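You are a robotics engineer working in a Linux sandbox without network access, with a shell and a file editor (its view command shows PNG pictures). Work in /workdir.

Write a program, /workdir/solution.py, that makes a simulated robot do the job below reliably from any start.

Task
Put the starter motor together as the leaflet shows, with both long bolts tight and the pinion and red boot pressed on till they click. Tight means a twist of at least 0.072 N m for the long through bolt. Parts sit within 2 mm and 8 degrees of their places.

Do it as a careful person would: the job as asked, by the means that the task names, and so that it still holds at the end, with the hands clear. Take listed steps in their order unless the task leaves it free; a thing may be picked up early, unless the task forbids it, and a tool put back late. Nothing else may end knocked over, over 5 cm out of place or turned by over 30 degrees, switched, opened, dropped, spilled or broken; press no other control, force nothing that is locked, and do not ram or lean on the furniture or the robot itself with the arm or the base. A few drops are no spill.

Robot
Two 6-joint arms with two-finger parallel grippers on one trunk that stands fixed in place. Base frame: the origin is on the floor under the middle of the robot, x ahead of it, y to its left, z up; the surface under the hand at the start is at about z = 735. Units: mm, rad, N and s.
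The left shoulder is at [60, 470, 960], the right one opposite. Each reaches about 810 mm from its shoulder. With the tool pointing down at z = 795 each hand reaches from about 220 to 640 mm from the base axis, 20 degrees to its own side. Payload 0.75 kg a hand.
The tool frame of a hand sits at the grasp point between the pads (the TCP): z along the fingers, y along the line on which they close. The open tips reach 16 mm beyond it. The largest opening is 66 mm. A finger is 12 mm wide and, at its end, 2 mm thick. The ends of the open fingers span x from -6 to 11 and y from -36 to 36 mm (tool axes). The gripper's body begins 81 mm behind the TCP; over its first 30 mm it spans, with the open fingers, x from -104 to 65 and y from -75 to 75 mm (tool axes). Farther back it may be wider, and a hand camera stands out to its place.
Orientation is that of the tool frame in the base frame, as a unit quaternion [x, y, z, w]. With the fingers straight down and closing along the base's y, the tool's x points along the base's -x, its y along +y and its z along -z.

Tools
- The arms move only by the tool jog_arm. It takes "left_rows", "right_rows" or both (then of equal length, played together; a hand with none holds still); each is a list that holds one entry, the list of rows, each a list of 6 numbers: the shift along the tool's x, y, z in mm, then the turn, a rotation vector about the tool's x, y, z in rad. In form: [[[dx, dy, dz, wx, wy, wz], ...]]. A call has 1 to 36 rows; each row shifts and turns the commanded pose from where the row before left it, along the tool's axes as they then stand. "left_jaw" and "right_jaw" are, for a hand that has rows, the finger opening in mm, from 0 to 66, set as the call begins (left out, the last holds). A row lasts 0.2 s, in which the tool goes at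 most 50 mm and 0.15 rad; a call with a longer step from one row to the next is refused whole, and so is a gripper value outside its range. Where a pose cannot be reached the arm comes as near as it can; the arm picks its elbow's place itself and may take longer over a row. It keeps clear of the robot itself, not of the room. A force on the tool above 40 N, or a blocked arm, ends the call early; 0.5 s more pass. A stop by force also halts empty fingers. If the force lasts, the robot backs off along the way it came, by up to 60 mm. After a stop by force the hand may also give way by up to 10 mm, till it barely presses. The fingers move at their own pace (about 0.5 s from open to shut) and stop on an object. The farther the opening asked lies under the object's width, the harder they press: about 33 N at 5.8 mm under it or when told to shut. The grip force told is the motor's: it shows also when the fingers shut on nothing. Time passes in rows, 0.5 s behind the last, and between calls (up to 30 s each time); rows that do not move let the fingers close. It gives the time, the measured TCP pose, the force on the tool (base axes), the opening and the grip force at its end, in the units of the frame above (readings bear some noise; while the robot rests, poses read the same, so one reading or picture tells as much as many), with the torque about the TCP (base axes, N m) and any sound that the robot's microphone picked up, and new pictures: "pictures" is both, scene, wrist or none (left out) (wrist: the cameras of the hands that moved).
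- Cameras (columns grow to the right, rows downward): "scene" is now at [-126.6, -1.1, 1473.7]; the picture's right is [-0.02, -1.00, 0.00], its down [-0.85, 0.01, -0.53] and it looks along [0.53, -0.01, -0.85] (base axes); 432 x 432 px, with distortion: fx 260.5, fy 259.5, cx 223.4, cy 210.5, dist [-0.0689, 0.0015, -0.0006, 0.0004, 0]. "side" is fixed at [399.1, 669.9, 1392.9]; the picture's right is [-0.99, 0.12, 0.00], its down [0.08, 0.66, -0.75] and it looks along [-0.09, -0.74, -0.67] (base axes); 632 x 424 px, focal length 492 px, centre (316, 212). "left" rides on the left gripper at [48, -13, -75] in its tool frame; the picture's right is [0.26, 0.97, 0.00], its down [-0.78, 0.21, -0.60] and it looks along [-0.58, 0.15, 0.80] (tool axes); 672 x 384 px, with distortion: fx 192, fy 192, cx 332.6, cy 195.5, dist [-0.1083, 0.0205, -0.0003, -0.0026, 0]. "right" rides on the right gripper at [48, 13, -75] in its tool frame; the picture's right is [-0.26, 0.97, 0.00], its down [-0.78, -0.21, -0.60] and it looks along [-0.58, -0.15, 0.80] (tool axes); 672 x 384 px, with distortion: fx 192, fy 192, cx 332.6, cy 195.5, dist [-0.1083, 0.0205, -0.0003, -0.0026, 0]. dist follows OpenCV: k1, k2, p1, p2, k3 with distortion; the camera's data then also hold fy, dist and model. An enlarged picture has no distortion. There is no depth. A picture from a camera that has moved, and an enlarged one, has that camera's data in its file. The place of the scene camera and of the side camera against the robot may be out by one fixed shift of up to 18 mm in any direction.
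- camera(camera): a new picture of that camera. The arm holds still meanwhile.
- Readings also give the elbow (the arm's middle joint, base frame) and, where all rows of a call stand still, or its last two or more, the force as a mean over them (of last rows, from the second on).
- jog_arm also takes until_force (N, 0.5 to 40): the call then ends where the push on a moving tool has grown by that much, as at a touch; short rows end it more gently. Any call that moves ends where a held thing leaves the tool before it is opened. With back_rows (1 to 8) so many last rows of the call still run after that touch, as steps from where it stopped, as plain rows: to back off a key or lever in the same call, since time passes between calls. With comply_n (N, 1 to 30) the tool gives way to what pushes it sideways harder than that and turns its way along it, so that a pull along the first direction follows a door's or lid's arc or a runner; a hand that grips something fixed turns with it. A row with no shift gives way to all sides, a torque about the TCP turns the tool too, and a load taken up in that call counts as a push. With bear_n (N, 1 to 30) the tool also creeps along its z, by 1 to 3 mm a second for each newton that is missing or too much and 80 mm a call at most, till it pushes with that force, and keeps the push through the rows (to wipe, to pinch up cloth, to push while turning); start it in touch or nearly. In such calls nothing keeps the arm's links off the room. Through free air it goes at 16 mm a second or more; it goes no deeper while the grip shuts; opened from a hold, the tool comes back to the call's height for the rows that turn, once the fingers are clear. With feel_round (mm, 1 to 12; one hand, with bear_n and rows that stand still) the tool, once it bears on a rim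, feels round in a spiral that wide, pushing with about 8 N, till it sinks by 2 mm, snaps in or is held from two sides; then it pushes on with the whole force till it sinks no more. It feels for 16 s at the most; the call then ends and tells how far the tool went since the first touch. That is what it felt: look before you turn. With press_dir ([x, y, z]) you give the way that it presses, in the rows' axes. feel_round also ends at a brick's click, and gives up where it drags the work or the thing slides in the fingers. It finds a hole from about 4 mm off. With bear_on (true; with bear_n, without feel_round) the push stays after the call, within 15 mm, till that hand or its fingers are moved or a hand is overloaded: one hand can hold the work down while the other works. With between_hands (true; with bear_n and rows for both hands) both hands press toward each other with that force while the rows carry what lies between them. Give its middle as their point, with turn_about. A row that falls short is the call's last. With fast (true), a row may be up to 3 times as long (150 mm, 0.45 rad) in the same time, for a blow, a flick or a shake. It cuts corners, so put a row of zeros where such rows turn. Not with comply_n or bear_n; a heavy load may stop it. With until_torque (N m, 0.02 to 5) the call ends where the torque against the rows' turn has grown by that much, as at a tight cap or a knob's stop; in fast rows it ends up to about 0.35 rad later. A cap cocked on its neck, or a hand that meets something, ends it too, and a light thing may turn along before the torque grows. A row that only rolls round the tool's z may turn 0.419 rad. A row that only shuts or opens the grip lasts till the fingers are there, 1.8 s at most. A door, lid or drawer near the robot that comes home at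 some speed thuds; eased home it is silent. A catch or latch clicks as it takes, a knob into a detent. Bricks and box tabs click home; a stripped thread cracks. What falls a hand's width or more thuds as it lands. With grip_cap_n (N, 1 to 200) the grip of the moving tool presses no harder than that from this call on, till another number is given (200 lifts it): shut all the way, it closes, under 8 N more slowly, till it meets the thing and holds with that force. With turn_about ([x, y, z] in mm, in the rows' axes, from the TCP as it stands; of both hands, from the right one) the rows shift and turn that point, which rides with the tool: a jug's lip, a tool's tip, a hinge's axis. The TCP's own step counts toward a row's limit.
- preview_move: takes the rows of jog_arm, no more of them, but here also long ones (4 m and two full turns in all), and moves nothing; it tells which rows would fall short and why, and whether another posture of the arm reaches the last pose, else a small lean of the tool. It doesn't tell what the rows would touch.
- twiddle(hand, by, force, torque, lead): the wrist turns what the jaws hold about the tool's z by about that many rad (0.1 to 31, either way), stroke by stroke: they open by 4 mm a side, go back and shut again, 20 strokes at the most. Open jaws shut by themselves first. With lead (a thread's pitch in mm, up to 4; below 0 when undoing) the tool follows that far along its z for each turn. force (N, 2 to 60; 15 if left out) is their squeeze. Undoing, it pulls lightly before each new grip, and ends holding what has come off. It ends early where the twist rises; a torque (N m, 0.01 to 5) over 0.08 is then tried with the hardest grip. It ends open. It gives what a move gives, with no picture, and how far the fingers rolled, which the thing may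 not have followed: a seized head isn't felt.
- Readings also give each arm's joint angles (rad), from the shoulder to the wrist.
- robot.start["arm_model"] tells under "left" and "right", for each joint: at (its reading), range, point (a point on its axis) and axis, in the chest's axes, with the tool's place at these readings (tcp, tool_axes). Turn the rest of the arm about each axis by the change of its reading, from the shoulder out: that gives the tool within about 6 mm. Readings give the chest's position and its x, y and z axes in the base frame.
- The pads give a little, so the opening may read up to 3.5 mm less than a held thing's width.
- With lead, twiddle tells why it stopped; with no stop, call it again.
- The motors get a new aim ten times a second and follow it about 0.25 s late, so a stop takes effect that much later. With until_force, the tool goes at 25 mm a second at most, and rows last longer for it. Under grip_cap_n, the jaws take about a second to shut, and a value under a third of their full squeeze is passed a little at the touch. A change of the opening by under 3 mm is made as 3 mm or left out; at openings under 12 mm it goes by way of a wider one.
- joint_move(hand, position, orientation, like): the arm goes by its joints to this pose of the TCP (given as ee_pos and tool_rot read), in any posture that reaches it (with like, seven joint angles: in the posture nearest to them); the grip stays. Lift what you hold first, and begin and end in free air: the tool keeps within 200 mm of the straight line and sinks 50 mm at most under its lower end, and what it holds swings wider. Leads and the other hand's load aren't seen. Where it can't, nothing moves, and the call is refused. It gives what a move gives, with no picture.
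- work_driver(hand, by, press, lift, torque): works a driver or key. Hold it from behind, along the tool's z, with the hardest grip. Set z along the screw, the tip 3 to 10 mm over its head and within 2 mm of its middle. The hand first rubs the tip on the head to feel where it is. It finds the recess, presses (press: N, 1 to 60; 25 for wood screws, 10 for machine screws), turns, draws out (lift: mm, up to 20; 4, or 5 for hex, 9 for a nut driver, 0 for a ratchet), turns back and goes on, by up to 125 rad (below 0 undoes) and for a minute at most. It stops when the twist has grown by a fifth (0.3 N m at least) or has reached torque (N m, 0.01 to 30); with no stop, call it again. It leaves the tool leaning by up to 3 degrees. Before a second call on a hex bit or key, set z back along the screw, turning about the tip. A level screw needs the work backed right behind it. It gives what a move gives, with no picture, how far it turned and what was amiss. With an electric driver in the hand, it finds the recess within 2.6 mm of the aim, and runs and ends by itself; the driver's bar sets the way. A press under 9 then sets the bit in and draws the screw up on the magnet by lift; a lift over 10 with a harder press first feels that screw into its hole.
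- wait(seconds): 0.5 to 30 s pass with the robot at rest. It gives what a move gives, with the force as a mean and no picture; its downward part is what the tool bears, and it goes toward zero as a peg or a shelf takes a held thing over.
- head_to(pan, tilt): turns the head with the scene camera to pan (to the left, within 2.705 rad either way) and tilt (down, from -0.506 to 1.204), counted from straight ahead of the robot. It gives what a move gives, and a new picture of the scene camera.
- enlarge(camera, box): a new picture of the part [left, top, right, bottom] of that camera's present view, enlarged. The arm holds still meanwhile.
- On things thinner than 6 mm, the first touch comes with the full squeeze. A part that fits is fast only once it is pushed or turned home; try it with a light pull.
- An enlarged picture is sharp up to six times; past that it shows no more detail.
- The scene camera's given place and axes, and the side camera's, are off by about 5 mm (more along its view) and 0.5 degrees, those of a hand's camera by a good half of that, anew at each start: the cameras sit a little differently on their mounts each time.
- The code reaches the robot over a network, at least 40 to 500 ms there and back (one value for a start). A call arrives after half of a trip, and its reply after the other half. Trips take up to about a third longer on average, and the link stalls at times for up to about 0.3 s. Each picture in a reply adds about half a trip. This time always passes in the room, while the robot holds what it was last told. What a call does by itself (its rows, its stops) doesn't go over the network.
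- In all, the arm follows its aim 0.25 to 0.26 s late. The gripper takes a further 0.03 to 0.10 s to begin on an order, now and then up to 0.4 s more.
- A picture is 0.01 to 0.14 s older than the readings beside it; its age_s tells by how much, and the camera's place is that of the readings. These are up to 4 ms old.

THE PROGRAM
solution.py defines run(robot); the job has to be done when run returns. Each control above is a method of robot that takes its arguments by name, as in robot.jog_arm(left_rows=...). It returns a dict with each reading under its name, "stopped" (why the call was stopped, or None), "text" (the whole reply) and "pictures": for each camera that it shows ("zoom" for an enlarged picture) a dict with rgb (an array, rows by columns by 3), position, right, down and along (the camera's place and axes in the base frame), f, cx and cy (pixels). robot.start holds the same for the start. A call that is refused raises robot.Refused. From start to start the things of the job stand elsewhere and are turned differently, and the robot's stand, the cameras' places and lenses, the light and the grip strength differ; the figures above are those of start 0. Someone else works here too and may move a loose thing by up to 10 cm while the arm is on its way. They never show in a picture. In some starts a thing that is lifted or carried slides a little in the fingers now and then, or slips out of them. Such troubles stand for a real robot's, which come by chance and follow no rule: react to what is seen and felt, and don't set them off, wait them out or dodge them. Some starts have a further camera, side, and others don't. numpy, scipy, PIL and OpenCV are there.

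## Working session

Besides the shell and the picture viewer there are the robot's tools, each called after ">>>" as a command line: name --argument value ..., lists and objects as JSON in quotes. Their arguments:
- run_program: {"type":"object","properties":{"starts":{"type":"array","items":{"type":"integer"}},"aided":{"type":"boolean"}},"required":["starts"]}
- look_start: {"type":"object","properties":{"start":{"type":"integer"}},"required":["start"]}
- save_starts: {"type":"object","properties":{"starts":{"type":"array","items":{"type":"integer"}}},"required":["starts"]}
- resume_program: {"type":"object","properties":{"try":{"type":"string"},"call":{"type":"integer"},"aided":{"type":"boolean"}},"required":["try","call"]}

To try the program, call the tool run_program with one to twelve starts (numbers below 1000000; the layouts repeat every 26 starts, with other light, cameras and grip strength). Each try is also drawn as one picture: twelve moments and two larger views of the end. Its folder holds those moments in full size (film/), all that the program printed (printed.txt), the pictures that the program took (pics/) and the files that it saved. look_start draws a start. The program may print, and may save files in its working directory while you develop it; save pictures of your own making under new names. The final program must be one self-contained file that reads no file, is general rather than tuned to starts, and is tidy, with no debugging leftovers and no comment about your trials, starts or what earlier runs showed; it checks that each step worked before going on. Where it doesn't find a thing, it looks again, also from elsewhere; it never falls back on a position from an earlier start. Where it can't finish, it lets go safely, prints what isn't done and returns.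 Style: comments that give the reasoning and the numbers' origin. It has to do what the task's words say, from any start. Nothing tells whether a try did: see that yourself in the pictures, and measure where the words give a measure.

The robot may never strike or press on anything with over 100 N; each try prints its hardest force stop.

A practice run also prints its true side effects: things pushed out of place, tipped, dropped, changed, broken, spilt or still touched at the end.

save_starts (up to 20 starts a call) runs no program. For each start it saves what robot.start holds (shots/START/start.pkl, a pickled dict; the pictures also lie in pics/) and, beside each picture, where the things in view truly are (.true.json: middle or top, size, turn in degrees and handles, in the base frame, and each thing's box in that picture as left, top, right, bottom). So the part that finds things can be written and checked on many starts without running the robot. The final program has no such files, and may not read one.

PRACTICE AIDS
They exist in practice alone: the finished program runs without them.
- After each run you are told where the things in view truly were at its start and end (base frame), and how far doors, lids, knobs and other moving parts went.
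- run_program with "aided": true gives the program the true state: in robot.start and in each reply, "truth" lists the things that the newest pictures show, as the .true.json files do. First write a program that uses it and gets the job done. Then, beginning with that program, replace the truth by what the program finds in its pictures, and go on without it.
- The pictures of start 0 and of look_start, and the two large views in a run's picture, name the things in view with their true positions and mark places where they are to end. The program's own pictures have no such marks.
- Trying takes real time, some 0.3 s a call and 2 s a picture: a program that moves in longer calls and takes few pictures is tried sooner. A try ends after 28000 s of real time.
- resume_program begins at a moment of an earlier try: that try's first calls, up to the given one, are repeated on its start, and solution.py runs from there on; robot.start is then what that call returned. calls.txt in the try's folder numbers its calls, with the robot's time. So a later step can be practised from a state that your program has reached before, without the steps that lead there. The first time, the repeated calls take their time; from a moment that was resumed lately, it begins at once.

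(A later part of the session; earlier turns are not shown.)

```bash
cd /workdir; cat src/f_parts.py src/g_room.py src/h_calibrate.py
```

```text
# ---------------------------------------------------------------------------
# The parts, measured on enlarged pictures. Each model stands on z = 0 the way
# up that it goes into the motor, whose axis is the bracket's z.
# ---------------------------------------------------------------------------

class Kind:
    """solids: the shape. paints: its colours, the most telling first. grips: (point between the
    fingertips, width, direction in which the fingers close or None for any). fold: how many
    turns about z look alike (0: any)."""

    def __init__(self, name, solids, paints, grips=(), fold=0):
        self.name, self.solids, self.paints, self.grips, self.fold = name, solids, paints, grips, fold
        self.cloud = surface(solids)
        self.height = self.cloud[:, 2].max()
        self.radius = np.hypot(self.cloud[:, 0], self.cloud[:, 1]).max()
        self.middle = Z * self.height / 2
        self.outline = self.cloud[ConvexHull(self.cloud).vertices]
        self.size = max(self.radius, self.height / 2)
        self.topples = self.height > self.radius


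def standing_poses(kind):
    return [spin(yaw * DEG) for yaw in (np.arange(0, 360 / kind.fold, 14) if kind.fold else [0])]


def rest_poses(kind):
    """The turns in which a kind can rest on a flat top."""
    poses = standing_poses(kind)
    if kind.topples:
        if kind is not HOUSING:  # which is alike at both ends
            poses += [pose(axes=rot(X * math.pi)) @ R for R in poses]
        poses += [spin(yaw * DEG) @ pose(axes=rot(Y * 90 * DEG)) @ spin(roll * DEG)
                  for yaw in range(0, 360, 18 if kind.size < 30 else 9) for roll in ((0, 90) if kind.fold == 2 else (0,))]
    return poses


def turned(outline, angle):
    return np.array(outline) @ rot(Z * angle)[:2, :2].T


def only_lines(hull, wanted):
    hull.lines, hull.creases = [line for line in hull.lines if wanted(line)], []
    return hull


# Colours against the board's wood, which takes out the light: log of red over green,
# of green over blue, and of brightness; then how far hue and brightness vary with shading.
WOOD, BENCH = (0, 0, -0.1, 0.08, 0.45), (-0.34, -0.43, -0.4, 0.08, 0.45)
PAPER, SILVER, STEEL = (-0.16, -0.27, 0.45, 0.08, 0.25), (-0.16, -0.27, 0.1, 0.06, 0.5), (-0.16, -0.27, -0.5, 0.07, 0.6)
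BLACK, BROWN, COPPER = (-0.1, -0.2, -1.3, 0.2, 0.35), (0.2, -0.08, -0.3, 0.07, 0.4), (0.45, 0.1, -0.2, 0.15, 0.5)
RED, ORANGE = (0.75, -0.22, -0.4, 0.2, 0.5), (0.6, -0.03, -0.3, 0.17, 0.5)
BRASS, DARK_BRASS = (0.03, 0.36, -0.1, 0.12, 0.4), (0.3, 0.8, -0.8, 0.25, 0.6)

EAR = 34.0  # from the motor's axis to each bolt, along the bracket's y
STUD = -40.0  # the terminal stud, along the bracket's x
BOX = 14.7  # the middle of each brush box, along the holder's y

BRACKET = Kind("end bracket", [
    Lathe([(4.4, 0, 0), (30, 0, 0), (30, 10.1), (25.1, 10.1, 0), (25.1, 16.6), (24.2, 17.4), (23.05, 17.4),
           (23.05, 6.8, 0), (13.7, 6.8, 0), (13.7, 12), (11.85, 12), (11.3, 11.3), (11.3, 7.5, 0), (4.95, 7.5),
           (4.4, 6.8)]),
    Lathe([(0, 6.8, 0), (6.95, 6.8), (6.95, 10.1), (3, 10.1, 0), (3, 21.5, 0), (2, 22.5), (0, 22.5, 0)], (STUD, 0)),
    only_lines(prism([(25, -17.9), (44.1, -30), (52, -27.9), (52, 27.9), (44.1, 30), (25, 17.9)], 0, 6.45),
               lambda line: line[:, 0].max() > 26 and line[:, 2].max() > 1),
    box(-48, -26, -8, 8, 0, 6.8, False),
    *(Lathe([(2.4, 0, 0), (6.83, 0, 0), (6.83, 10.5), (4.25, 10.5), (2.4, 8.7)], (0, y)) for y in (-EAR, EAR)),
    *(Lathe([(0, 6.8, 0), (1.97, 6.8, 0), (1.97, 17.2, 0), (1.13, 18.5), (0, 18.5, 0)], (x, 0)) for x in (-18, 18)),
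    *(circle(3.27, 6.45, (44.1, y)) for y in (-20, 20))],
    [SILVER], [((0, 0, 12.5), 50.2, None)], fold=1)

BEARING = Kind("bearing", [
    Lathe([(3.97, 0, 0), (10.91, 0), (10.91, 5.95), (10.41, 6.95), (9.27, 6.95), (6.04, 6.95), (4.66, 6.95), (3.97, 6.2)])],
    [RED, SILVER], [((0, 0, 4.1), 22, None)])

HOLDER = Kind("brush holder", [
    Lathe([(11.43, 0), (22.32, 0), (22.32, 2.17), (11.43, 2.17)]),
    *(circle(2.37, 2.17, (x, 0)) for x in (-18, 18)),
    # Each box has a back, a sill, two sides and two lips.
    *(box(-6.37, 6.37, s * y0, s * y1, z0, z1) for s in (-1, 1)
      for y0, y1, z0, z1 in ((20.07, 21.21, 2.17, 9.06), (9.58, 12.09, 2, 2.22))),
    *(box(k * x0, k * 7.6, s * y0, s * y1, 2.17, 9.06) for s in (-1, 1) for k in (-1, 1)
      for x0, y0, y1 in ((6.37, 9.3, 20.53), (5.23, 8.53, 9.3)))],
    [DARK_BRASS, BROWN],
    [((0, 0, 5.5), 42.4, 90 * DEG), ((0, BOX, 5.5), 15.2, 0), ((0, -BOX, 5.5), 15.2, 0)], fold=2)

BRUSH = Kind("brush", [
    Hull([(x * (5.97 - chamfer), y * (4.88 - chamfer), z) for x in (-1, 1) for y in (-1, 1)
          for chamfer, z in ((1.15, 0), (0, 1.85), (0, 12.2))]),
    Lathe([(0, 12.2, 0), (1.59, 12.2, 0), (1.59, 12.84), (0, 12.84, 0)])],
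    [BLACK, STEEL], [((0, 0, 8), 12, 0), ((0, 0, 8), 9.8, 90 * DEG)], fold=2)

ARMATURE = Kind("armature", [
    Lathe([(0, 0, 0), (3, 0, 0), (3.82, 0.85), (3.82, 13.5, 0), (8.15, 14.9), (8.15, 25, 0), (15.1, 27.4, 0),
           (15.1, 30, 0), (17.37, 30), (17.37, 54.5), (15.1, 54.5, 0), (15.1, 57.9), (6, 60.7), (6, 64.2),
           (3.82, 64.2, 0), (3.82, 87.5), (3.05, 87.5, 0), (3.05, 98.6, 0), (2, 99.8), (0, 99.8, 0)])],
    [COPPER, STEEL], [((0, 0, 41), 35, None)])

RING = Kind("seal ring", [
    Lathe([(26.3, 0, 0), (27.9, 0, 0), (28.59, 0.8), (28.59, 2.1), (27.9, 2.9, 0), (26.3, 2.9, 0), (25.6, 2.1),
           (25.6, 0.8)])],
    # Squeezed from outside it gives and slips out, so it is taken by its wall.
    [ORANGE], [((27.1 * math.cos(a), 27.1 * math.sin(a), 0.9), 3, a) for a in np.arange(0, 360, 20) * DEG])

HOUSING = Kind("housing", [
    Lathe([(25.56, 0, 0), (27.15, 0), (27.15, 56), (25.56, 56), (25.56, 42.4, 0), (20.12, 42.4), (18.77, 40.9, 0),
           (18.77, 15.1, 0), (20.12, 13.6, 0), (25.56, 13.6, 0)])],
    [BLACK], [((0, 0, 40), 54.3, None)])

SHIM = Kind("shim", [Lathe([(4.36, 0, 0), (8.99, 0, 0), (8.99, 1.6), (4.36, 1.6)])],
            [BRASS], [((0, 0, -0.8), 18, None)])

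COVER = Kind("nose cover", [
    Lathe([(4.22, 0, 0), (24.1, 0, 0), (24.1, 4.72, 0), (28.44, 4.72), (28.44, 9.25), (12.26, 9.25, 0), (12.26, 21.4),
           (11.66, 22.1), (4.92, 22.1), (4.22, 21.4)]),
    *(Lathe([(2.61, 4.22, 0), (6.91, 4.22), (6.91, 9.9), (3.07, 9.9), (2.61, 9.45)], (0, y)) for y in (-34.15, 34.15))],
    [SILVER], [((0, 0, 12.5), 24.5, None)], fold=2)

BOLT = Kind("through bolt", [
    Lathe([(0, 0, 0), (1.9, 0, 0), (2.54, 0.6), (2.54, 69.8, 0), (4.47, 69.8), (4.47, 72.84), (3.63, 74), (2.86, 74),
           (0, 71, 0)])],
    [SILVER], [((0, 0, 69), 8.9, None)])

PINION = Kind("pinion", [
    Lathe([(3.24, 0, 0), (8.83, 0, 0), (8.83, 10.17, 0), (5.77, 10.17), (5.77, 13.22), (3.94, 13.22), (3.24, 12.6)]),
    *(only_lines(prism(turned([(8.62, -1.99), (10.92, -1.29), (10.92, 1.29), (8.62, 1.99)], k * 40 * DEG), 0, 10.17),
                 lambda line: np.hypot(line[:, 0], line[:, 1]).max() > 10) for k in range(9))],
    [STEEL], [((0, 0, 4), 21.5, None)], fold=9)

BOOT = Kind("boot", [
    Lathe([(0, 12, 0), (3.36, 12, 0), (3.36, 0.97), (4.51, 0), (7.48, 0), (7.48, 12.72), (6.65, 15, 0), (5.2, 16.8, 0),
           (3.26, 18), (0, 18, 0)])],
    [RED], [((0, 0, 7), 15, None)])

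# The parts board, with its top at z = 0: the bolts' block, the armature's stand and the ring's rails.
BOARD_SIZE = 145, 300  # half its depth and width
BOARD = box(-BOARD_SIZE[0], BOARD_SIZE[0], -BOARD_SIZE[1], BOARD_SIZE[1], -10, 0)
FIXTURES = [box(89, 111, -266, -194, 0, 50), box(86, 118, 104, 136, 0, 16),
            box(-58, -2, 239, 243, 0, 8), box(-58, -2, 267, 271, 0, 8)]
BOARD_THICKNESS = 10.0
# Where the board's rails and holes can hold a part's foot.
RESTS = {BEARING: [(-30, 100, 8)], HOLDER: [(-30, 175, 8)], RING: [(-30, 255, 8)], SHIM: [(-30, -95, 8)],
         ARMATURE: [(102, 120, 4)], BOLT: [(100, -205, 0), (100, -255, 0)]}
# The leaflet is an A3 sheet that leans back by 25 degrees; the middle of its foot is the origin.
LEAFLET = Hull([(x, y, z) for x, z in ((-1, 0), (193, 0), (115, 270)) for y in (-215, 215)], False)


# ---------------------------------------------------------------------------
# What lies where, and ways for a hand that keep clear of it
# ---------------------------------------------------------------------------

BENCH_Z = 735.0  # the height given for the work surface; the arms are calibrated to it
BOARD_Z = BENCH_Z + BOARD_THICKNESS
PLATFORM = box(-400, 205, -700, 700, 700, 812, False)  # the robot's own base plate
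FAR = 30.0  # clearances beyond this are not told apart


class Part:
    def __init__(self, kind):
        self.kind = kind
        self.T = None  # its pose, as last seen
        self.in_motor = None  # its pose in the bracket's frame, once it is fitted

    @property
    def body(self):
        return self.kind.solids, self.T

    @property
    def centre(self):
        return apply(self.T, self.kind.middle)


class Room:
    def __init__(self):
        self.parts = []
        self.board = None
        self.walls = [PLATFORM]
        self.fixture_cloud = surface(FIXTURES, 3.5)
        self.clutter = np.zeros((0, 3))

    def cloud(self, without=()):
        """Points on everything that stands on the bench."""
        clouds = [apply(p.T, p.kind.cloud) for p in self.parts if p.T is not None and p not in without]
        if self.board is not None:
            clouds.append(apply(self.board, self.fixture_cloud))
        return np.vstack([self.clutter] + clouds)

    def bodies(self, without=(), near=None):
        """What can hide something near this point."""
        return [(FIXTURES, self.board)] + [p.body for p in self.parts if p.T is not None and p not in without
                                           and np.linalg.norm((p.centre - near)[:2]) < 90]

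    def floor(self, points):
        """The height of board or bench under each point."""
        local = apply(inv(self.board), points) * [1, 1, 0] - Z
        return np.where(BOARD.distance(local.reshape(-1, 3)) < 0, BOARD_Z, BENCH_Z)

    def on_rest(self, kind, T):
        foot = apply(inv(self.board), T[:3, 3])
        return T[2, 2] > 0.95 and any(np.abs(foot - rest).max() < 7 and abs(foot[2] - rest[2]) < 3.5
                                      for rest in RESTS.get(kind, ()))

    def lay(self, kind, R, view, pixel):
        """The pose, turned as R, of a thing that rests with its middle on this line of sight."""
        T = pose(view.at_height(pixel, BOARD_Z + kind.size / 2)[0]) @ R @ pose(-kind.middle)
        for _ in range(3):
            points = apply(T, kind.outline)
            middle = apply(T, kind.middle)
            T = pose(view.at_height(pixel, middle[2] - (points[:, 2] - self.floor(points)).min())[0] - middle) @ T
        return T

    def lies(self, kind, view, pixel):
        """All the ways in which a kind can rest on this line of sight."""
        turns = rest_poses(kind)
        x, y, _ = apply(inv(self.board), view.at_height(pixel, BOARD_Z + kind.size / 2)[0])
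        # On the board's edge it may have tipped outward, onto the bench.
        for beyond, outward in ((abs(x) - BOARD_SIZE[0], X * np.sign(x)), (abs(y) - BOARD_SIZE[1], Y * np.sign(y))):
            if abs(beyond) < kind.radius + 8:
                hinge = np.cross(Z, self.board[:3, :3] @ outward)
                turns += [pose(axes=rot(hinge * tilt * DEG)) @ R for tilt in (18, 38) for R in standing_poses(kind)]
        return [self.lay(kind, R, view, pixel) for R in turns]

    def headroom(self, points):
        """The least distance of the points from bench, board and walls."""
        least = min(points[:, 2].min() - BENCH_Z, *(wall.distance(points).min() for wall in self.walls))
        if self.board is not None:
            least = min(least, BOARD.distance(apply(inv(self.board), points)).min())
        return least

    def clearance(self, T, hulls, cloud):
        """The least distance of these solids, carried by the tool at T, from the room and the cloud."""
        least = min(FAR, self.headroom(apply(T, np.vstack([hull.corners for hull in hulls]))))
        local = apply(inv(T), cloud[np.abs(cloud[:, :2] - T[:2, 3]).max(1) < 220])
        for hull in hulls:
            close = local[local[:, 2] < hull.corners[:, 2].max() + least]
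            close = close[((close > hull.corners.min(0) - least) & (close < hull.corners.max(0) + least)).all(1)]
            if len(close):
                least = min(least, hull.distance(close).min())
        return least

    def travel(self, arm, T, margin=14.0, jaw=None):
        """Go to T by the lowest way that keeps the margin: up, across and down."""
        hulls = fingers(max(arm.width, jaw or 0)) + PALM + ([arm.hold.hull] if arm.hold else [])
        cloud, start = self.cloud(), arm.tool
        ends = [self.clearance(P, hulls, cloud) for P in (start, T)]

        def clear(angles, least):
            return all(self.clearance(arm.true_pose(q), hulls, cloud) >= least for q in angles)

        for rise in (0, 15, 30, 50, 75, 100, 130, 170, 220):
            level = min(start[2, 3], T[2, 3]) + rise
            high = [arm.within_reach(up(level - P[2, 3]) @ P) if level > P[2, 3] + 1 else P for P in (start, T)]
            rising = [] if high[0] is start else arm.line(high[0], pace=22)
            across = arm.sweep(rising[-1] if rising else arm.q, arm.solve(high[1]))
            between = [(a + b) / 2 for a, b in zip(across, across[1:])]
            if clear(across + between, min(margin, *(end + rise / 2 - 1 for end in ends))):
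                sinking = [] if high[1] is T else arm.line(T, across[-1], pace=22)
                if clear(rising, min(ends[0], margin) - 2) and clear(sinking, min(ends[1], margin) - 2):
                    return arm.follow(rising + across + sinking, jaw=jaw)
        raise Trouble(f"no clear way for the {arm.side} arm")

    def lift_clear(self, arm):
        """Straight up, till the fingers and what they hold are free of everything."""
        hulls, cloud = fingers(arm.width) + ([arm.hold.hull] if arm.hold else []), self.cloud()
        rise = next((h for h in range(18, 120, 6) if self.clearance(up(h) @ arm.tool, hulls, cloud) > 7), 120)
        arm.go(arm.within_reach(up(rise) @ arm.tool))

    def viewpoints(self, arm, point, distance, yaws, tilts, roll=0.0, margin=20.0):
        """Tool poses that point the fingers at a place from this far off, the easiest first."""
        away = point - arm.shoulder
        poses = np.array([pose(point, hand_axes(math.atan2(away[1], away[0]) + yaw * DEG, tilt * DEG, roll * DEG))
                          @ pose((-12, 0, -TIP - distance)) for yaw in yaws for tilt in tilts])
        cost = arm.strain(poses) + [(yaw - yaws[0]) ** 2 / 900 + (tilt - tilts[0]) ** 2 / 100
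                                    for yaw in yaws for tilt in tilts]
        cloud = self.cloud()
        for i in np.argsort(cost):
            if np.isfinite(cost[i]) and self.clearance(poses[i], fingers(66) + PALM, cloud) >= margin:
                yield cost[i], poses[i]

    def park(self, arm):
        """Off to its own side, out of the other arm's way and the head camera's sight."""
        place = arm.points[SHOULDER] + [260, 40 * np.sign(arm.shoulder[1]), 0]
        if np.linalg.norm(arm.tool[:3, 3] - place) > 40:
            self.travel(arm, pose(place, hand_axes(-0.3 * np.sign(arm.shoulder[1]), 0)), margin=25, jaw=None if arm.hold else 66)


# ---------------------------------------------------------------------------
# Calibration: each hand's camera on its own fingertips, each arm on the bracket
# ---------------------------------------------------------------------------

def calibrate_mount(arm):
    """Find where the camera sits on the hand. The fingertips are one rigid model per opening,
    so each picture is fitted as if the camera had been moved to put its finger at opening 0."""
    pictures = []
    for opening in (66, 24):
        arm.set_jaw(opening)
        for side in (-1, 1):
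            frame = zoom_frame(View(arm.lens, arm.mount), ball([4, side * (arm.width / 2 + 2), 6], 15))
            picture = arm.robot.enlarge(camera=arm.side, box=frame)["pictures"]["zoom"]
            pictures.append((picture, side, arm.width))
    arm.set_jaw(66)
    return fit_mount(arm, pictures)


def fit_mount(arm, pictures):
    best = None
    for depth in (-5, 0, 5):
        # Each fingertip's apparent place gives a line on which the camera lies.
        A, b, shares = np.eye(3) / 5 ** 2, arm.told_mount[:3, 3] / 5 ** 2, []
        for picture, side, opening in pictures:
            view, tip = View(picture, arm.told_mount), [fingers(opening)[0 if side < 0 else 3]]
            T = pose(unit(np.array([TIP_MIDDLE, 0, TIP]) - view.eye) * depth)
            T, _ = slide_to_edges(tip, T, view, 7)
            T, share, _, cover = fit_edges(tip, T, [view], [3, 3, 3, 1e-4, 1e-4, 1e-4], start=5.5)
            weight = np.linalg.inv(cover[:3, :3] + 0.1 ** 2 * np.eye(3)) * (share > 0.3)
            A, b = A + weight, b + weight @ (view.eye - T[:3, 3])
            shares.append(share)
        if best is None or np.mean(shares) > best[0]:
            best = np.mean(shares), np.linalg.solve(A, b)
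    arm.mount = pose(best[1], arm.told_mount[:3, :3])
    return best[0]


def fit_errors(arm, sights, target):
    """The arm's errors that best explain where its camera saw the target from each posture."""
    def misfit(x):
        errors = x * ERROR_SPREAD
        # The model leaves about 0.3 mm and 3 mrad unexplained.
        return np.r_[np.ravel([gap(target, arm.true_pose(q, errors) @ arm.mount @ seen) / np.repeat([0.3, 0.003], 3)
                               for q, seen in sights]), x]

    result = least_squares(misfit, arm.errors / ERROR_SPREAD, loss="soft_l1", f_scale=2.0, max_nfev=12)
    arm.errors = result.x * ERROR_SPREAD
    return np.abs(result.fun[:-len(ERROR_SPREAD)]).max()


# Yaw, tilt and roll of the hand (degrees): wide apart, so that they tell the joints' errors apart.
CALIBRATION_VIEWS = [(0, 15, 0), (0, 35, 0), (-50, 20, -15), (-60, 0, 15), (60, 0, -15), (50, 25, 15), (0, 0, 0)]


def calibrate(arm, room, bracket):
    """Before this the hand may be 30 mm off, so the first looks are from well above. Returns whether it worked."""
    sights = []
    for yaw, tilt, roll in CALIBRATION_VIEWS:
        rough = len(sights) < 2
        spots = (spot for distance in ((130, 160) if rough else (70, 100, 130)) for spot in room.viewpoints(
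            arm, bracket.centre, distance, [yaw, yaw / 2], range(tilt, 55, 5), roll, FAR if rough else 20))
        _, spot = next(spots, (None, None))
        if spot is None:
            continue
        room.travel(arm, spot, margin=FAR if rough else 20)
        if arm.mount is arm.told_mount:
            calibrate_mount(arm)
        doubt = 45 if not sights else 12
        view = arm.look(ball(bracket.centre, 48 + doubt / 2))
        guesses = [bracket.T @ spin(a * DEG) for a in ((-8, -4, 0, 4, 8) if rough else (0,))]
        T, share, *_ = match(BRACKET.solids, guesses, view, doubt, [20, 20, 20, 0.1, 0.1, 0.1], room.bodies([bracket], bracket.centre))
        if share > 0.35:
            sights.append((view.q, inv(view.T) @ T))
            fit_errors(arm, sights, bracket.T)
    return len(sights) >= 4
```

```bash
cd /workdir; cat src/i_find.py src/j_plan.py
```

```text
# ---------------------------------------------------------------------------
# Finding things: colour proposes places, the models' edges decide
# ---------------------------------------------------------------------------

# The stretch of bench that the arms can work on (x, y), and the pixels per mm of its map.
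MAP_NEAR, MAP_FAR, MAP_SIDE, MAP_SCALE = 200.0, 720.0, 500.0, 1.5


def overview(robot, camera, whole):
    """Enlargements of all that a camera shows of the bench, joined into one view that looks
    straight down from the camera's place. whole: the camera's full view, with its true pose."""
    grid = np.stack(np.meshgrid(np.arange(MAP_NEAR + 30, MAP_FAR, 10), np.arange(-450, 451, 10), BOARD_Z), -1)
    grid = grid[whole.shows(grid, 2) & (np.linalg.norm(grid - whole.eye, axis=-1) < 2 * (whole.eye[2] - BOARD_Z))]
    pixels, field = whole.project(grid), np.array([whole.width, whole.height])
    size = np.ceil(field / np.clip(MAP_SCALE / whole.scale(grid.mean(0)), 1, 6))
    low, high = pixels.min(0), np.maximum(pixels.max(0) - size, pixels.min(0))
    steps = [np.linspace(a, b, math.ceil((b - a) / (0.92 * s)) + 1) for a, b, s in zip(low, high, size)]
    tiles = []
    for corner in itertools.product(*steps):
        corner = np.minimum(corner, field - size).round()
        if ((pixels > corner) & (pixels < corner + size)).all(1).any():
            frame = [int(v) for v in (*corner, *(corner + size))]
            tiles.append(View(robot.enlarge(camera=camera, box=frame)["pictures"]["zoom"], whole.T))
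    return join(tiles)


def join(tiles):
    eye = tiles[0].eye
    size = round(2 * MAP_SIDE * MAP_SCALE), round((MAP_FAR - MAP_NEAR) * MAP_SCALE)
    view = View({"rgb": np.zeros((size[1], size[0], 3), np.uint8), "f": MAP_SCALE * (eye[2] - BOARD_Z),
                 "cx": (MAP_SIDE - eye[1]) * MAP_SCALE, "cy": (MAP_FAR - eye[0]) * MAP_SCALE}, pose(eye, np.c_[-Y, -X, -Z]))
    total, weights = np.zeros(view.rgb.shape, np.float32), np.zeros(view.rgb.shape[:2], np.float32)
    for tile in tiles:
        H = tile.matrix @ tile.T[:3, :3].T @ view.T[:3, :3] @ np.linalg.inv(view.matrix)
        # Each tile fades toward its border, so that its own exposure leaves no edge.
        fade = np.outer(*(np.minimum(np.arange(n), np.arange(n)[::-1]) for n in tile.rgb.shape[:2])).astype(np.float32)
        rgb, fade = (cv2.warpPerspective(image, H, size, flags=cv2.INTER_LINEAR | cv2.WARP_INVERSE_MAP)
                     for image in (tile.rgb, fade))
        total, weights = total + rgb * fade[..., None], weights + fade
    view.rgb, view.covered = (total / (weights[..., None] + 1e-6)).astype(np.uint8), weights > 0
    return view


class Survey:
    """A joined view, read in colour."""

    def __init__(self, view):
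        self.view = view
        log = np.log(cv2.GaussianBlur(view.rgb.astype(np.float32), (0, 0), 0.8) + 8)
        self.tints = np.dstack([log[..., 0] - log[..., 1], log[..., 1] - log[..., 2], log.mean(2)])
        # The board is the one large thing of a warm, pale colour; it sets the white balance.
        warm = (np.abs(self.tints[..., 0] - 0.17) < 0.15) & (np.abs(self.tints[..., 1] - 0.28) < 0.17) & view.covered
        self.tints -= np.median(self.tints[largest_patch(warm, 12)], axis=0)
        self.wood = largest_patch(self.likeness([WOOD]) > 0.3, 12)
        white = self.likeness([PAPER]) > 0.2
        self.paper = white & largest_patch(grown(white, 3), 10) & ~grown(self.wood, 3)
        self.strange = (self.likeness([WOOD, BENCH]) < 0.02) & view.covered & ~self.paper
        self.taken = ~view.covered

    def likeness(self, paints):
        return np.max([np.exp(-0.5 * (((self.tints - np.float32(p[:3])) / np.float32([p[3], p[3], p[4]])) ** 2).sum(2))
                       for p in paints], axis=0)

    def places(self, mask, z):
        """Where the lines of sight through these pixels reach the height z."""
        return self.view.at_height(np.argwhere(mask)[:, ::-1], z)

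    def take(self, body, margin):
        self.taken |= grown(self.view.mask(body), margin * MAP_SCALE)

    def board(self, known=None):
        """The board's pose, from its outline and its fixtures."""
        T = known
        if T is None:
            corners = cv2.boxPoints(cv2.minAreaRect(self.places(self.wood, BOARD_Z)[:, :2].astype(np.float32)))
            # The robot's base may hide the near side: go by the far one.
            left, right = sorted(sorted(corners, key=lambda c: c[0])[2:], key=lambda c: -c[1])
            T = pose([*(left + right) / 2, BOARD_Z]) @ spin(math.atan2(*((right - left) * [1, -1]))) @ pose(-145 * X)
        solids = [BOARD] + FIXTURES
        T, _ = slide_to_edges(solids, T, self.view, 15)
        return fit_edges(solids, T, [self.view], [20, 20, 15, 0.004, 0.004, 0.05], [([PLATFORM], np.eye(4))], 12)

    def leaflet(self):
        """The pose of the leaflet's foot: the straight line at which white begins most sharply."""
        points = self.places(self.paper, BENCH_Z)[::3]
        best = 0.25 * 420 * 4 * MAP_SCALE ** 2 / 3, None  # at least a quarter of its width has to show
        for yaw in np.arange(-40, 40, 0.5) * DEG if len(points) else ():
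            depth, across, _ = (points @ rot(Z * yaw)).T
            step = np.convolve(np.bincount(depth.clip(0).astype(int)), [1] * 4 + [-1] * 4)[3:]
            if step.max() > best[0]:
                foot = across[np.abs(depth - step.argmax()) < 12]
                best = step.max(), spin(yaw) @ pose([step.argmax(), np.percentile(foot, [2, 98]).mean(), BENCH_Z])
        return best[1]

    def peaks(self, kind, room):
        """The pixels round which there is the most of this kind's first colour, on nothing too bulky to be it."""
        bulky = opened(self.strange & ~self.taken, (1.2 * kind.radius + 4) * MAP_SCALE)
        likeness = self.likeness(kind.paints[:1]) * ~self.taken * ~grown(bulky, 3)
        likeness = cv2.resize(likeness, None, fx=1 / 3, fy=1 / 3, interpolation=cv2.INTER_AREA)
        sigma = 0.75 * kind.radius * MAP_SCALE / 3
        blobs = cv2.GaussianBlur(likeness, (0, 0), sigma) - cv2.GaussianBlur(likeness, (0, 0), 2 * sigma)
        found = np.argwhere((blobs == cv2.dilate(blobs, np.ones((7, 7)))) & (blobs > 0.01))
        pixels = found[np.argsort(-blobs[tuple(found.T)]), ::-1] * 3 + 1
        # The leaflet shows the same parts.
        points = self.view.at_height(pixels, BOARD_Z + 0.6 * kind.height)
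        return pixels[np.min([wall.distance(points) for wall in room.walls], axis=0) > 0][:8]

    def candidates(self, kind, room):
        """Poses at which this kind may lie, with their scores, the best first."""
        view, fixtures, spread = self.view, [(FIXTURES, room.board)], [8, 8, 0.5, 0.1, 0.1, 0.2]
        likeness, found = self.likeness(kind.paints) * ~self.taken, []

        def rate(T, share, favour):
            inside = view.mask((kind.solids, T), fixtures)
            if (inside & ~self.taken).sum() > 0.3 * inside.sum():
                rim = grown(inside, 6) & ~grown(inside, 3)
                plain = 1 - 0.7 * (self.strange & ~self.taken)[rim].mean()
                found.append((favour * (share - CHANCE) * plain * math.sqrt(likeness[inside].mean()), share, T))

        # One view can't tell a thing on its rest from one lying flat behind it: the rest goes first.
        for foot in RESTS.get(kind, ()):
            guesses = [room.board @ pose(foot) @ R for R in standing_poses(kind)]
            rate(*match(kind.solids, guesses, view, 4, spread, fixtures, 1, 4)[:2], 1.3)
        for pixel in self.peaks(kind, room):
            fit = match(kind.solids, room.lies(kind, view, pixel), view, 4 + 0.3 * kind.size, spread, fixtures, 3, 5.5)
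            rate(room.lay(kind, pose(axes=fit.T[:3, :3]), view, view.project(apply(fit.T, kind.middle))), fit.share, 1)
        return sorted(found, key=lambda f: -f[0])

    def clutter(self):
        """Points that stand for whatever else lies about. One view gives no height, so each
        thing is taken to be as high as it is wide, anywhere along the line of sight."""
        strange = self.strange & ~self.taken
        depth = cv2.distanceTransform(strange.astype(np.uint8), cv2.DIST_L2, 3) / MAP_SCALE
        height = 1.7 * cv2.dilate(np.minimum(depth, 25), np.ones((31, 31))) * grown(depth > 4, 4 * MAP_SCALE)
        sparse = np.zeros_like(strange)
        sparse[::8, ::8] = True
        return np.vstack([self.places(sparse & (height > h), BOARD_Z + h) for h in range(0, 45, 6)])


def recognise(kind, T, view, room, others, doubt):
    """How a part lies, from a close view of it: each way that it can rest is tried on a
    reduced picture, and the best few on the sharp one."""
    middle = apply(T, kind.middle)
    coarse = view.reduced(min(1, 20 / (kind.radius * view.scale(middle))))
    if room.on_rest(kind, T):
        guesses, spread = [T @ R for R in standing_poses(kind)], [8, 8, 2, 0.02, 0.02, 0.3]
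    else:
        guesses, spread = [T] + room.lies(kind, view, view.project(middle)), [8, 8, 6, 0.1, 0.1, 0.3]
    slid = sorted((slide_to_edges(kind.solids, G, coarse, doubt, others) for G in guesses), key=lambda s: -s[1])
    fits = sorted((fit_edges(kind.solids, G, [coarse], spread, others, 4) for G, _ in slid[:10]), key=lambda f: -f.evidence)
    best = max((fit_edges(kind.solids, fit.T, [view], spread, others, 5.5) for fit in fits[:5]), key=lambda f: f.evidence)
    # One view tells a tilt poorly: a part that fits about as well lying level does lie level.
    level = fit_edges(kind.solids, levelled(kind, best.T), [view], [3, 3, 3, 0.006, 0.006, 0.1], others, 4)
    return level if level.evidence > 0.9 * best.evidence else best


def levelled(kind, T):
    """T, turned about the part's middle so that its axis is upright or level, whichever is nearer."""
    axes = T[:3, :3]
    if abs(axes[2, 2]) > 0.7 or kind.fold == 2:
        highest = axes[:, np.abs(axes[2]).argmax()]
        turn = align(highest, Z * np.sign(highest[2]))
    else:
        turn = align(axes[:, 2], unit(axes[:, 2] * [1, 1, 0]))
    return pose(apply(T, kind.middle), turn @ axes) @ pose(-kind.middle)


def grown(mask, pixels):
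    return cv2.distanceTransform((~mask).astype(np.uint8), cv2.DIST_L2, 5) <= pixels


def opened(mask, pixels):
    """The mask without all that is thinner than twice this."""
    return grown(~grown(~mask, pixels), pixels)


def largest_patch(mask, pixels):
    count, labels, stats, _ = cv2.connectedComponentsWithStats(opened(mask, pixels).astype(np.uint8))
    return labels == 1 + stats[1:, cv2.CC_STAT_AREA].argmax() if count > 1 else np.zeros_like(mask)


# ---------------------------------------------------------------------------
# Choosing a grasp that suits both where a part lies and where it has to go
# ---------------------------------------------------------------------------

class Grasp(NamedTuple):
    T: np.ndarray  # the tool in the part's frame
    point: np.ndarray  # between the fingertips, in the part's frame
    width: float
    lean: float  # of the fingers from the part's axis, in degrees

    @property
    def opening(self):
        """Leaves each finger 5 mm of room."""
        return min(self.width + 10, 66)

    def holds(self, width):
        """Whether this opening is what the fingers read on the part: the pads give by up to 3.5 mm."""
        return max(self.width - 5, 0.8) < width < self.width + 2

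    def cant(self, degrees):
        """Tips the part's far side up, about the place where it is held."""
        return pose(self.point, rot(unit(np.cross(Z, self.point)) * degrees * DEG)) @ pose(-self.point)


class Plan(NamedTuple):
    cost: float
    arm: Arm
    grasp: Grasp
    target: np.ndarray  # the part's pose where it is put down


@functools.lru_cache(maxsize=None)
def grasps(kind, grips=None):
    """The fingers lean only about the line on which they close, so that their faces stay flat on the part."""
    found = []
    for point, width, direction in grips or kind.grips:
        turns = np.arange(0, 360, 15) * DEG if direction is None else direction + np.array([0, math.pi])
        for lean in (0, 6, 12, 18, 24, 30, 36, 42, 45, 48, 51, 54, 57, 66, 78, 90, 102, 114, 129, 135):
            for side, turn in itertools.product((-1, 1) if lean else (1,), turns):
                axes = rot(Z * (turn - 90 * DEG)) @ hand_axes(0, side * lean * DEG)
                # A leaning fingertip has one corner low: it goes that much higher, and a little past the middle.
                tip = point + Z * math.sin(2 * min(lean, 90) * DEG) + axes[:, 2] * [1, 1, 0] * min(3.0, 0.12 * width)
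                T = pose(tip, axes) @ pose((-TIP_MIDDLE, 0, -TIP))
                if min(hull.distance(apply(inv(T), kind.cloud)).min() for hull in PALM) > 5:
                    found.append(Grasp(T, np.array(point, float), width, lean))
    return found


def look_alikes(kind, T):
    """The poses that count as T."""
    count = kind.fold if kind.fold in (1, 2) else 24
    return [T @ spin(2 * math.pi * k / count) for k in range(count)]


def nearest_alike(kind, T, wanted):
    """Of the poses that count as T, the one that is turned most nearly as `wanted`."""
    turn = heading(inv(T) @ wanted)
    return T @ spin(turn - wrap(turn, 2 * math.pi / kind.fold) if kind.fold in (1, 2) else turn)


def approach(T):
    """The way nearest to straight up on which a part stays between the fingers of a tool at T."""
    return unit(Z - T[:3, 1] * T[2, 1])


def leeway(room, T, opening, cloud):
    """The room that the hand has on its way down to T, beyond the least it needs: the
    fingertips are placed to about 1 mm, and the palm swings a good deal more."""
    least = FAR
    for height in (0, 14, 35):
        P = pose(approach(T) * height) @ T
        least = min(least, room.clearance(P, fingers(opening), cloud) - 0.8, room.clearance(P, PALM, cloud) - 5)
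        if least < 0:
            break
    return least


def plan_move(room, arms, part, source, targets, rise=0.0, most_lean=180, cant=0):
    """The easiest way to take a part from source to one of the targets, coming down from `rise`
    above it; None if no one grasp will do."""
    choices = [g for g in grasps(part.kind) if g.lean <= most_lean]
    in_part, cloud = np.array([g.T for g in choices]), room.cloud([part])
    picks, places = source @ in_part, np.array(targets)[:, None] @ np.array([g.cant(cant) @ g.T for g in choices])
    # The more a hand leans, the less of the part its fingers cover.
    leaning = sum((np.arccos(np.clip(-T[..., 2, 2], -1, 1)) / (28 * DEG)) ** 2 for T in (picks, places))
    costs = np.array([arm.strain(picks) + arm.strain(up(30) @ picks) + 1.5 * arm.strain(places)
                      + 0.5 * arm.strain(up(rise) @ places) + leaning for arm in arms])
    clouds = [cloud[np.linalg.norm((cloud - T[:3, 3])[:, :2], axis=1) < 230] for T in (source, targets[0])]
    known, best = {}, None

    def room_at(T, opening, cloud):
        key = (T.round(1) + 0).tobytes(), opening
        if key not in known:
            known[key] = leeway(room, T, opening, cloud)
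        return known[key]

    for index in np.argsort(costs, axis=None):
        a, t, g = np.unravel_index(index, costs.shape)
        cost, grasp = costs[a, t, g], choices[g]
        if not np.isfinite(cost) or (best and cost > best.cost):
            break
        least = room_at(picks[g], grasp.opening, clouds[0])
        if least >= 0:
            spare = least, room_at(places[t, g], min(grasp.width + RELEASE, 66), clouds[1])
            cost += sum(max(0, 3 - s) / 2 for s in spare)
            if spare[1] >= 0 and (best is None or cost < best.cost):
                best = Plan(cost, arms[a], grasp, targets[t])
    return best


RELEASE = 5.0  # by how much the fingers open to let go
EXTRA_MOVE = 12  # what it costs to put a part down and take it again


def free_spots(room, part, near):
    """Places on the board with nothing within 60 mm, the nearest first."""
    grid = apply(room.board, [(x, y, 0) for x in range(-100, 121, 20) for y in range(-260, 261, 20)])
    cloud = room.cloud([part])[::7, :2]
    space = np.array([np.linalg.norm(cloud - p[:2], axis=1).min() for p in grid]) - part.kind.radius
    cost = np.linalg.norm(grid - near, axis=1) / 100 + np.maximum(60 - space, 0) / 8
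    return grid[np.argsort(cost)]


def plan_detour(room, arms, part, *wish):
    """Where no one grasp will do: a first move to a free spot, from which the part can be taken to
    its seat, or failing that be stood up. wish: the arguments of `plan_move` from the targets on."""
    kind, best = part.kind, None
    lying = [[R @ spin(k * 90 * DEG) for k in range(4)] for R in rest_poses(kind)[::3] if abs(R[2, 2]) < 0.5]
    # A long thing is not stood on its end.
    standing = [look_alikes(kind, R) for R in standing_poses(kind)[::2] if kind.height < 2.5 * kind.radius]

    def move(source, spot, turns):
        poses = [pose(spot - Z * apply(R, kind.outline - kind.middle)[:, 2].min()) @ R @ pose(-kind.middle) for R in turns]
        return plan_move(room, arms, part, source, poses)

    spots = []
    for spot in free_spots(room, part, (part.centre + wish[0][0][:3, 3]) / 2):
        if all(np.linalg.norm(spot - other) > 70 for other in spots):
            spots.append(spot)
            for turns in standing + lying:
                first = move(part.T, spot, turns)
                if not first or (best and first.cost > best.cost):
                    continue
                second, further = plan_move(room, arms, part, first.target, *wish), 0
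                if not second and standing and first.target[2, 2] < 0.5:
                    second, further = move(first.target, spot, standing[0]), 2 * EXTRA_MOVE
                if second and (not best or first.cost + second.cost + further < best.cost):
                    best = first._replace(cost=first.cost + second.cost + further)
            if (best and len(spots) > 1) or len(spots) == 6:
                break
    return best
```

```bash
cd /workdir; cat src/k_steps.py src/l_hands.py
```

```text
# ---------------------------------------------------------------------------
# The leaflet's steps
# ---------------------------------------------------------------------------

class Step(NamedTuple):
    kind: Kind
    seat: tuple  # where its foot belongs, in the bracket's frame
    guide: Kind  # the part that it has to get into or over
    mouth: float  # how high over the seat it gets to the first tight place
    clear: float  # how high over the seat it is clear of all the rest
    inside: float  # below this height it is past the last tight place, and may be let go
    squeeze: float = 200  # N; 200 is all that the gripper has
    most_lean: float = 48
    cant: float = 0  # degrees; the ring is tipped up so that the finger inside it passes the armature

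    @property
    def release(self):
        """A height at which the hand must have room to let go."""
        return self.mouth + 2 if self.cant else min(self.inside - 0.7, 4)


STEPS = [
    Step(BEARING, (0, 0, 8.1), BRACKET, 4.3, 16, 3.0),
    Step(HOLDER, (0, 0, 12.8), BRACKET, 6.2, 12, 4.2),
    Step(BRUSH, (0, BOX, 15.0), HOLDER, 7, 10, 4.8, most_lean=54),
    Step(BRUSH, (0, -BOX, 15.0), HOLDER, 7, 14, 4.8, most_lean=54),
    Step(ARMATURE, (0, 0, 2.5), BRACKET, 12.6, 26, 3.0),
    Step(RING, (0, 0, 10.4), BRACKET, 8.2, 94, 4.8, most_lean=30, cant=22),
    Step(HOUSING, (0, 0, 13.7), ARMATURE, 34.3, 91, 2.2),
    Step(SHIM, (0, 0, 67), ARMATURE, 35.3, 38, 6.0, 10),
    Step(COVER, (0, 0, 65.2), ARMATURE, 37.1, 40, 2.5),
    Step(BOLT, (0, EAR, 10), COVER, 65.1, 68, 3.0),
    Step(BOLT, (0, -EAR, 10), COVER, 65.1, 70, 3.0),
    Step(PINION, (0, 0, 90), ARMATURE, 12.3, 14, 9.0),
    Step(BOOT, (STUD, 0, 10.1), BRACKET, 12.4, 14, 9.0, most_lean=57)]
# The large and the plain are looked for first, so that the small are not mistaken for bits of them.
SEARCH_ORDER = [BRACKET, COVER, HOUSING, ARMATURE, BOOT, RING, HOLDER, BEARING, SHIM, BOLT, PINION, BRUSH]
SEEN = 0.38  # a part is there if this share of its edges is; true fits give 0.45 to 0.7


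# ---------------------------------------------------------------------------
# Keeping track of the parts and the motor
# ---------------------------------------------------------------------------

class Scout:
    def __init__(self, robot):
        self.robot, self.room = robot, Room()
        self.arms = [Arm(robot, side) for side in ("left", "right")]
        self.bracket = Part(BRACKET)
        self.room.parts = [self.bracket] + [Part(step.kind) for step in STEPS]
        self.misses = []  # (kind, place) where a close look did not find it
        self.scene = self.home = None

    @property
    def hold(self):
        return next((arm.hold for arm in self.arms if arm.hold), None)

    def use(self, arm):
        """The other arm makes way; with None, both do."""
        for other in self.arms:
            if other is not arm:
                self.room.park(other)

    def survey(self):
        self.use(None)
        return Survey(overview(self.robot, "scene", self.scene))

    def find_board(self):
        self.use(None)
        for tilt in (0.9, 0.8, 1.0):
            self.scene = View(self.robot.head_to(pan=0.0, tilt=tilt)["pictures"]["scene"])
            survey = self.survey()
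            board = survey.board()
            if board.share < SEEN:
                continue
            # The board lies level on the bench and its size is known: that corrects the camera's given place.
            self.room.board = pose([*board.T[:2, 3], BOARD_Z]) @ spin(heading(board.T))
            for view in (self.scene, survey.view):
                view.T = self.room.board @ inv(board.T) @ view.T
            leaflet = survey.leaflet()
            self.room.walls[1:] = [] if leaflet is None else [Hull(apply(leaflet, LEAFLET.corners), False)]
            self.take_stock(survey)
            if self.bracket.T is not None:
                self.bracket.T, self.bracket.in_motor = upright(self.bracket.T), np.eye(4)
                return
        raise Trouble("the parts board with the end bracket is not in sight")

    def get_ready(self):
        """Calibrate both arms on the bracket; that counts only if it has stayed put meanwhile."""
        self.find_board()
        for arm in self.arms:
            for _ in range(3):
                self.use(arm)
                arm.errors, was = np.zeros(len(ERROR_SPREAD)), self.bracket.T
                calibrated = calibrate(arm, self.room, self.bracket)
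                self.find_motor()
                note("calibrated", BRACKET, ok=calibrated, change=gap(was, self.bracket.T))
                if calibrated and np.linalg.norm(gap(was, self.bracket.T)[:2]) < 3:
                    self.place_motor(was)
                    break
            else:
                raise Trouble(f"the {arm.side} hand does not see the bracket")

    # -- loose parts

    def missed(self, kind, place):
        return sum(k is kind and np.linalg.norm(p - place) < 12 for k, p in self.misses)

    def take_stock(self, survey, only=None):
        """Place the loose parts by a survey, or only this one."""
        room = self.room
        wanted = [only] if only else [p for p in room.parts if p.in_motor is None]
        for part in room.parts:
            if part.T is not None and part not in wanted:
                survey.take(part.body, 2)
        for part in sorted(wanted, key=lambda p: SEARCH_ORDER.index(p.kind)):
            part.T = next((T for score, share, T in survey.candidates(part.kind, room)
                           if score > 0.03 and self.missed(part.kind, apply(T, part.kind.middle)) < 2), None)
            if part.T is not None:
                survey.take(part.body, 2)
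        if not only:
            for body in [p.body for p in room.parts if p.T is not None] + [(FIXTURES, room.board), (room.walls, np.eye(4))]:
                survey.take(body, 6)
            room.clutter = survey.clutter()

    def search(self, part):
        """Look over the bench from the head; failing that, from the hands, which see behind things."""
        self.take_stock(self.survey())
        for x, y in itertools.product((70, -40), (150, -150, 300, 0, -300)):
            if part.T is not None:
                return
            arm = self.look_at(apply(self.room.board, (x, y, 0)), 150, 0)
            view = arm.view_of(self.robot.camera(camera=arm.side)["pictures"][arm.side])
            survey = Survey(overview(self.robot, arm.side, view))
            survey.take(view.near[0], 3)
            self.take_stock(survey, part)

    def look_at(self, point, distance, yaw):
        """Point the hand that does it most easily at a place, and return its arm."""
        yaws, tilts = [yaw + d for d in (0, -25, 25, -50, 50)], [12, 6, 18, 24, 30, 36, 42, 48]
        for farther in (0, 30, 60):
            spots = [(*spot, arm) for arm in self.arms
                     for spot in itertools.islice(self.room.viewpoints(arm, point, distance + farther, yaws, tilts), 1)]
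            if spots:
                _, T, arm = min(spots, key=lambda spot: spot[0])
                self.use(arm)
                self.room.travel(arm, T, jaw=66)
                return arm
        raise Trouble("a place is out of both hands' sight")

    def surroundings(self, part):
        return self.room.bodies([part], part.centre)

    def frame(self, part, T, margin):
        """Points to frame what shows of a part at T."""
        points = apply(T, part.kind.outline)
        if part.kind is BOLT and self.room.on_rest(BOLT, T):
            points = apply(T, [Z * 55, Z * BOLT.height])
        return (points[:, None] + margin * CUBE_DIRECTIONS).reshape(-1, 3)

    def locate(self, part):
        """Find out from close by how a loose part lies."""
        for _ in range(6):
            if part.T is None:
                self.search(part)
            if part.T is None:
                break
            top = np.r_[part.centre[:2], apply(part.T, part.kind.outline)[:, 2].max()]
            arm = self.look_at(top, 45, 50 * self.missed(part.kind, part.centre))
            view = arm.look(self.frame(part, part.T, 16))
            fit = recognise(part.kind, part.T, view, self.room, self.surroundings(part), 15)
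            note("locate", part.kind, view, fit)
            if fit.share > SEEN:
                part.T = fit.T
                return
            self.misses.append((part.kind, part.centre))
            part.T = None
        raise Trouble(f"the {part.kind.name} is not to be found")

    # -- the motor

    @property
    def fitted(self):
        return [p for p in self.room.parts if p.in_motor is not None]

    @property
    def motor(self):
        """The solids of all that is fitted, in the bracket's frame."""
        return [Placed(solid, p.in_motor) for p in self.fitted for solid in p.kind.solids]

    def place_motor(self, T):
        for part in self.fitted:
            part.T = T @ part.in_motor

    def find_motor(self):
        """Look for the motor from the head: first where it was, then up to 110 mm round there."""
        self.use(None)
        for doubt, turn in ((6, 0), (110, 40)):
            frame = zoom_frame(self.scene, ball(self.bracket.centre + 30 * Z, 75 + doubt))
            view = View(self.robot.enlarge(camera="scene", box=frame)["pictures"]["zoom"], self.scene.T)
            guesses = [upright(self.bracket.T) @ spin(a * DEG) for a in range(-turn, turn + 1, 8)]
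            fit = match(self.motor, guesses, view, doubt, [8, 8, 0.3, 0.003, 0.003, 0.1], self.surroundings(self.bracket)[:1], 4)
            note("found", BRACKET, change=gap(self.bracket.T, fit.T), share=fit.share)
            if fit.share > SEEN:
                return self.place_motor(upright(fit.T))
        raise Trouble("the motor is not to be found")

    def sight_motor(self, arm, point, guide=None):
        """Take the motor's place afresh from a picture of what lies round this point of it.
        It stands loose on the board, so any touch may have shifted or turned it."""
        spread = [2, 2, 2, 0.004, 0.004, 0.03]
        for doubt, turn in ((7, 5), (35, 20), (7, 5)):
            view = arm.look(np.vstack([ball(point, 24), ball(self.bracket.centre, 23 + doubt)]))
            view.near += [(arm.hold.part.kind.solids, arm.hold.T)] if arm.hold else []
            hidden = self.room.bodies(self.fitted, point)
            level = pose(self.bracket.T[:3, 3]) @ spin(heading(self.bracket.T))
            fit = fit_edges(self.motor, level, [view], spread, hidden, 5.5)
            guesses = [level @ spin(a * DEG) for a in range(-turn, turn + 1, 5)]
            moved = match(self.motor, guesses, view, doubt, spread, hidden, start=5.5)
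            fit = moved if moved.share > fit.share + 0.02 else fit
            note("motor", BRACKET, view, fit, solids=self.motor, change=gap(self.bracket.T, fit.T))
            if fit.share > SEEN - 0.03:
                point = apply(fit.T @ inv(self.bracket.T), point)
                self.place_motor(fit.T)
                if doubt < 10:
                    if guide not in (None, self.bracket):
                        self.refit(guide, view)
                    return view
            elif doubt > 10:
                break
        raise Lost("the motor is not where it was")

    def refit(self, part, view):
        """A fitted part has some play: the armature leans in its bearing, the others shift and turn."""
        spread = [0.2, 0.2, 0.2, 0.012, 0.012, 0.01] if part.kind is ARMATURE else [0.4, 0.4, 0.1, 0.003, 0.003, 0.02]
        fit = fit_edges(part.kind.solids, part.T, [view], spread, self.surroundings(part), 5.5)
        note("refit", part.kind, view, fit, change=gap(part.T, fit.T))
        if fit.share > SEEN and fit.length > 100:
            part.T, part.in_motor = fit.T, inv(self.bracket.T) @ fit.T


def upright(T):
    """T, standing level on the board."""
    return pose([*T[:2, 3], BOARD_Z]) @ spin(heading(T))


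# ---------------------------------------------------------------------------
# Taking parts up and putting them down
# ---------------------------------------------------------------------------

CARRY_MARGIN = 20  # mm round a carried part, which may slide in the fingers on the way


class Hold:
    """A part in a hand."""

    def __init__(self, plan, part):
        self.arm, self.grasp, self.target, self.part, self.source = plan.arm, plan.grasp, plan.target, part, part.T
        self.in_tool, self.cant = inv(self.arm.tool) @ part.T, np.eye(4)
        # The fingers have drawn it to their middle.
        self.in_tool[1, 3] -= apply(self.in_tool, self.grasp.point)[1]

    @property
    def T(self):
        return self.arm.tool @ self.in_tool

    @property
    def hull(self):
        kind = self.part.kind
        ends = [(kind.radius * math.cos(a), kind.radius * math.sin(a), z)
                for a in np.arange(12) * 30 * DEG for z in (0, kind.height)]
        return Hull(apply(self.in_tool, ends), False)

    @property
    def uncanted(self):
        return self.T @ inv(self.cant)

    def tool_for(self, T):
        return T @ self.cant @ inv(self.in_tool)


def standoff(T, part):
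    """The shift that takes the fingertips of a tool at T back from a part, and clear of its top."""
    tips = apply(T, (TIP_MIDDLE, 0, TIP))
    return approach(T) * (np.clip(apply(part.T, part.kind.outline)[:, 2].max() - tips[2], 0, 25) + 9)


class Handler(Scout):
    def pick(self, part, plan, squeeze):
        arm, grasp, kind = plan.arm, plan.grasp, part.kind
        self.use(arm)
        T = part.T @ grasp.T
        back = standoff(T, part)
        self.room.travel(arm, pose(back) @ T, margin=12, jaw=grasp.opening)
        # A last look, from almost where the hand will grip, takes out the arm's own errors.
        view = arm.look(self.frame(part, part.T, 6))
        fit = match(kind.solids, [part.T], view, 5, [3, 3, 3, 0.01, 0.01, 0.05], self.surroundings(part), start=5.5)
        note("pregrasp", kind, view, fit)
        if fit.share < SEEN:
            raise Trouble(f"the {kind.name} is not where it was")
        part.T = fit.T if kind.fold else nearest_alike(kind, fit.T, part.T)
        T, point = part.T @ grasp.T, apply(inv(grasp.T), grasp.point)
        arm.go(pose(back / 2) @ T)
        arm.go(T)
        arm.settle(T, point, across=0.8, along=0.5, tries=8)
        note("grasp", kind, miss=apply(arm.tool, point) - apply(T, point))
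        arm.set_jaw(0, rows=1, grip_cap_n=squeeze)
        arm.set_jaw(0)
        note("shut", kind, width=arm.width)
        if not grasp.holds(arm.width):
            raise Trouble(f"the fingers shut to {arm.width:.1f} mm on the {kind.name}")
        arm.hold, part.T = Hold(plan, part), None
        self.room.lift_clear(arm)
        self.check_hold()

    def check_hold(self):
        """See how the part sits in the fingers; it may have slid since the last look."""
        hold = self.hold
        arm, kind = hold.arm, hold.part.kind
        if not hold.grasp.holds(arm.width):
            raise Trouble(f"the {kind.name} has left the fingers")
        # Between flat fingers it can shift along them and swing about the closing line, but little else.
        axes = np.kron(np.eye(2), arm.tool[:3, :3])
        spread = axes @ np.diag(np.square([2, 0.5, 2, 0.02, 0.05, 0.03])) @ axes.T
        solids = [Placed(solid, pose(-hold.grasp.point)) for solid in kind.solids]
        T, others = hold.T @ pose(hold.grasp.point), self.room.bodies([hold.part], hold.T[:3, 3])
        view = arm.look(self.frame(hold.part, hold.T, 4))
        fit = match(solids, [T], view, 2.5, spread, others, start=5.5)
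        if fit.share < SEEN + 0.04:
            view = arm.look(self.frame(hold.part, hold.T, 12))
            swings = [nudge(T, np.r_[0, 0, 0, axes[:3, 1] * a * DEG]) for a in range(-36, 37, 6)]
            swung = match(solids, swings, view, 11, 4 * spread, others, 4)
            fit = swung if swung.share > max(SEEN, fit.share + 0.05) else fit
        fit = fit._replace(T=fit.T @ pose(-hold.grasp.point))
        note("hold", kind, view, fit, change=gap(hold.in_tool, inv(view.tool) @ fit.T))
        if fit.share < SEEN - 0.08:
            raise Trouble(f"the {kind.name} is not seen in the fingers")
        hold.in_tool = inv(view.tool) @ fit.T

    def let_go(self):
        """Take the push off, open a little and leave upward."""
        hold, arm = self.hold, self.hold.arm
        arm.follow([arm.q], free=False)
        hold.part.T, arm.hold = hold.T, None
        arm.set_jaw(min(hold.grasp.width + RELEASE, 66), grip_cap_n=200)
        arm.go(pose(standoff(arm.tool, hold.part)) @ arm.tool)
        arm.go(arm.within_reach(up(12) @ arm.tool))
        arm.set_jaw(66)

    def put_down(self, T):
        hold, hold.cant = self.hold, np.eye(4)
        self.room.travel(hold.arm, hold.tool_for(up(20) @ T), CARRY_MARGIN)
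        self.check_hold()
        for height in (6, 1, -3):
            hold.arm.go(hold.tool_for(up(height) @ T), free=height > 3)
        self.let_go()
```

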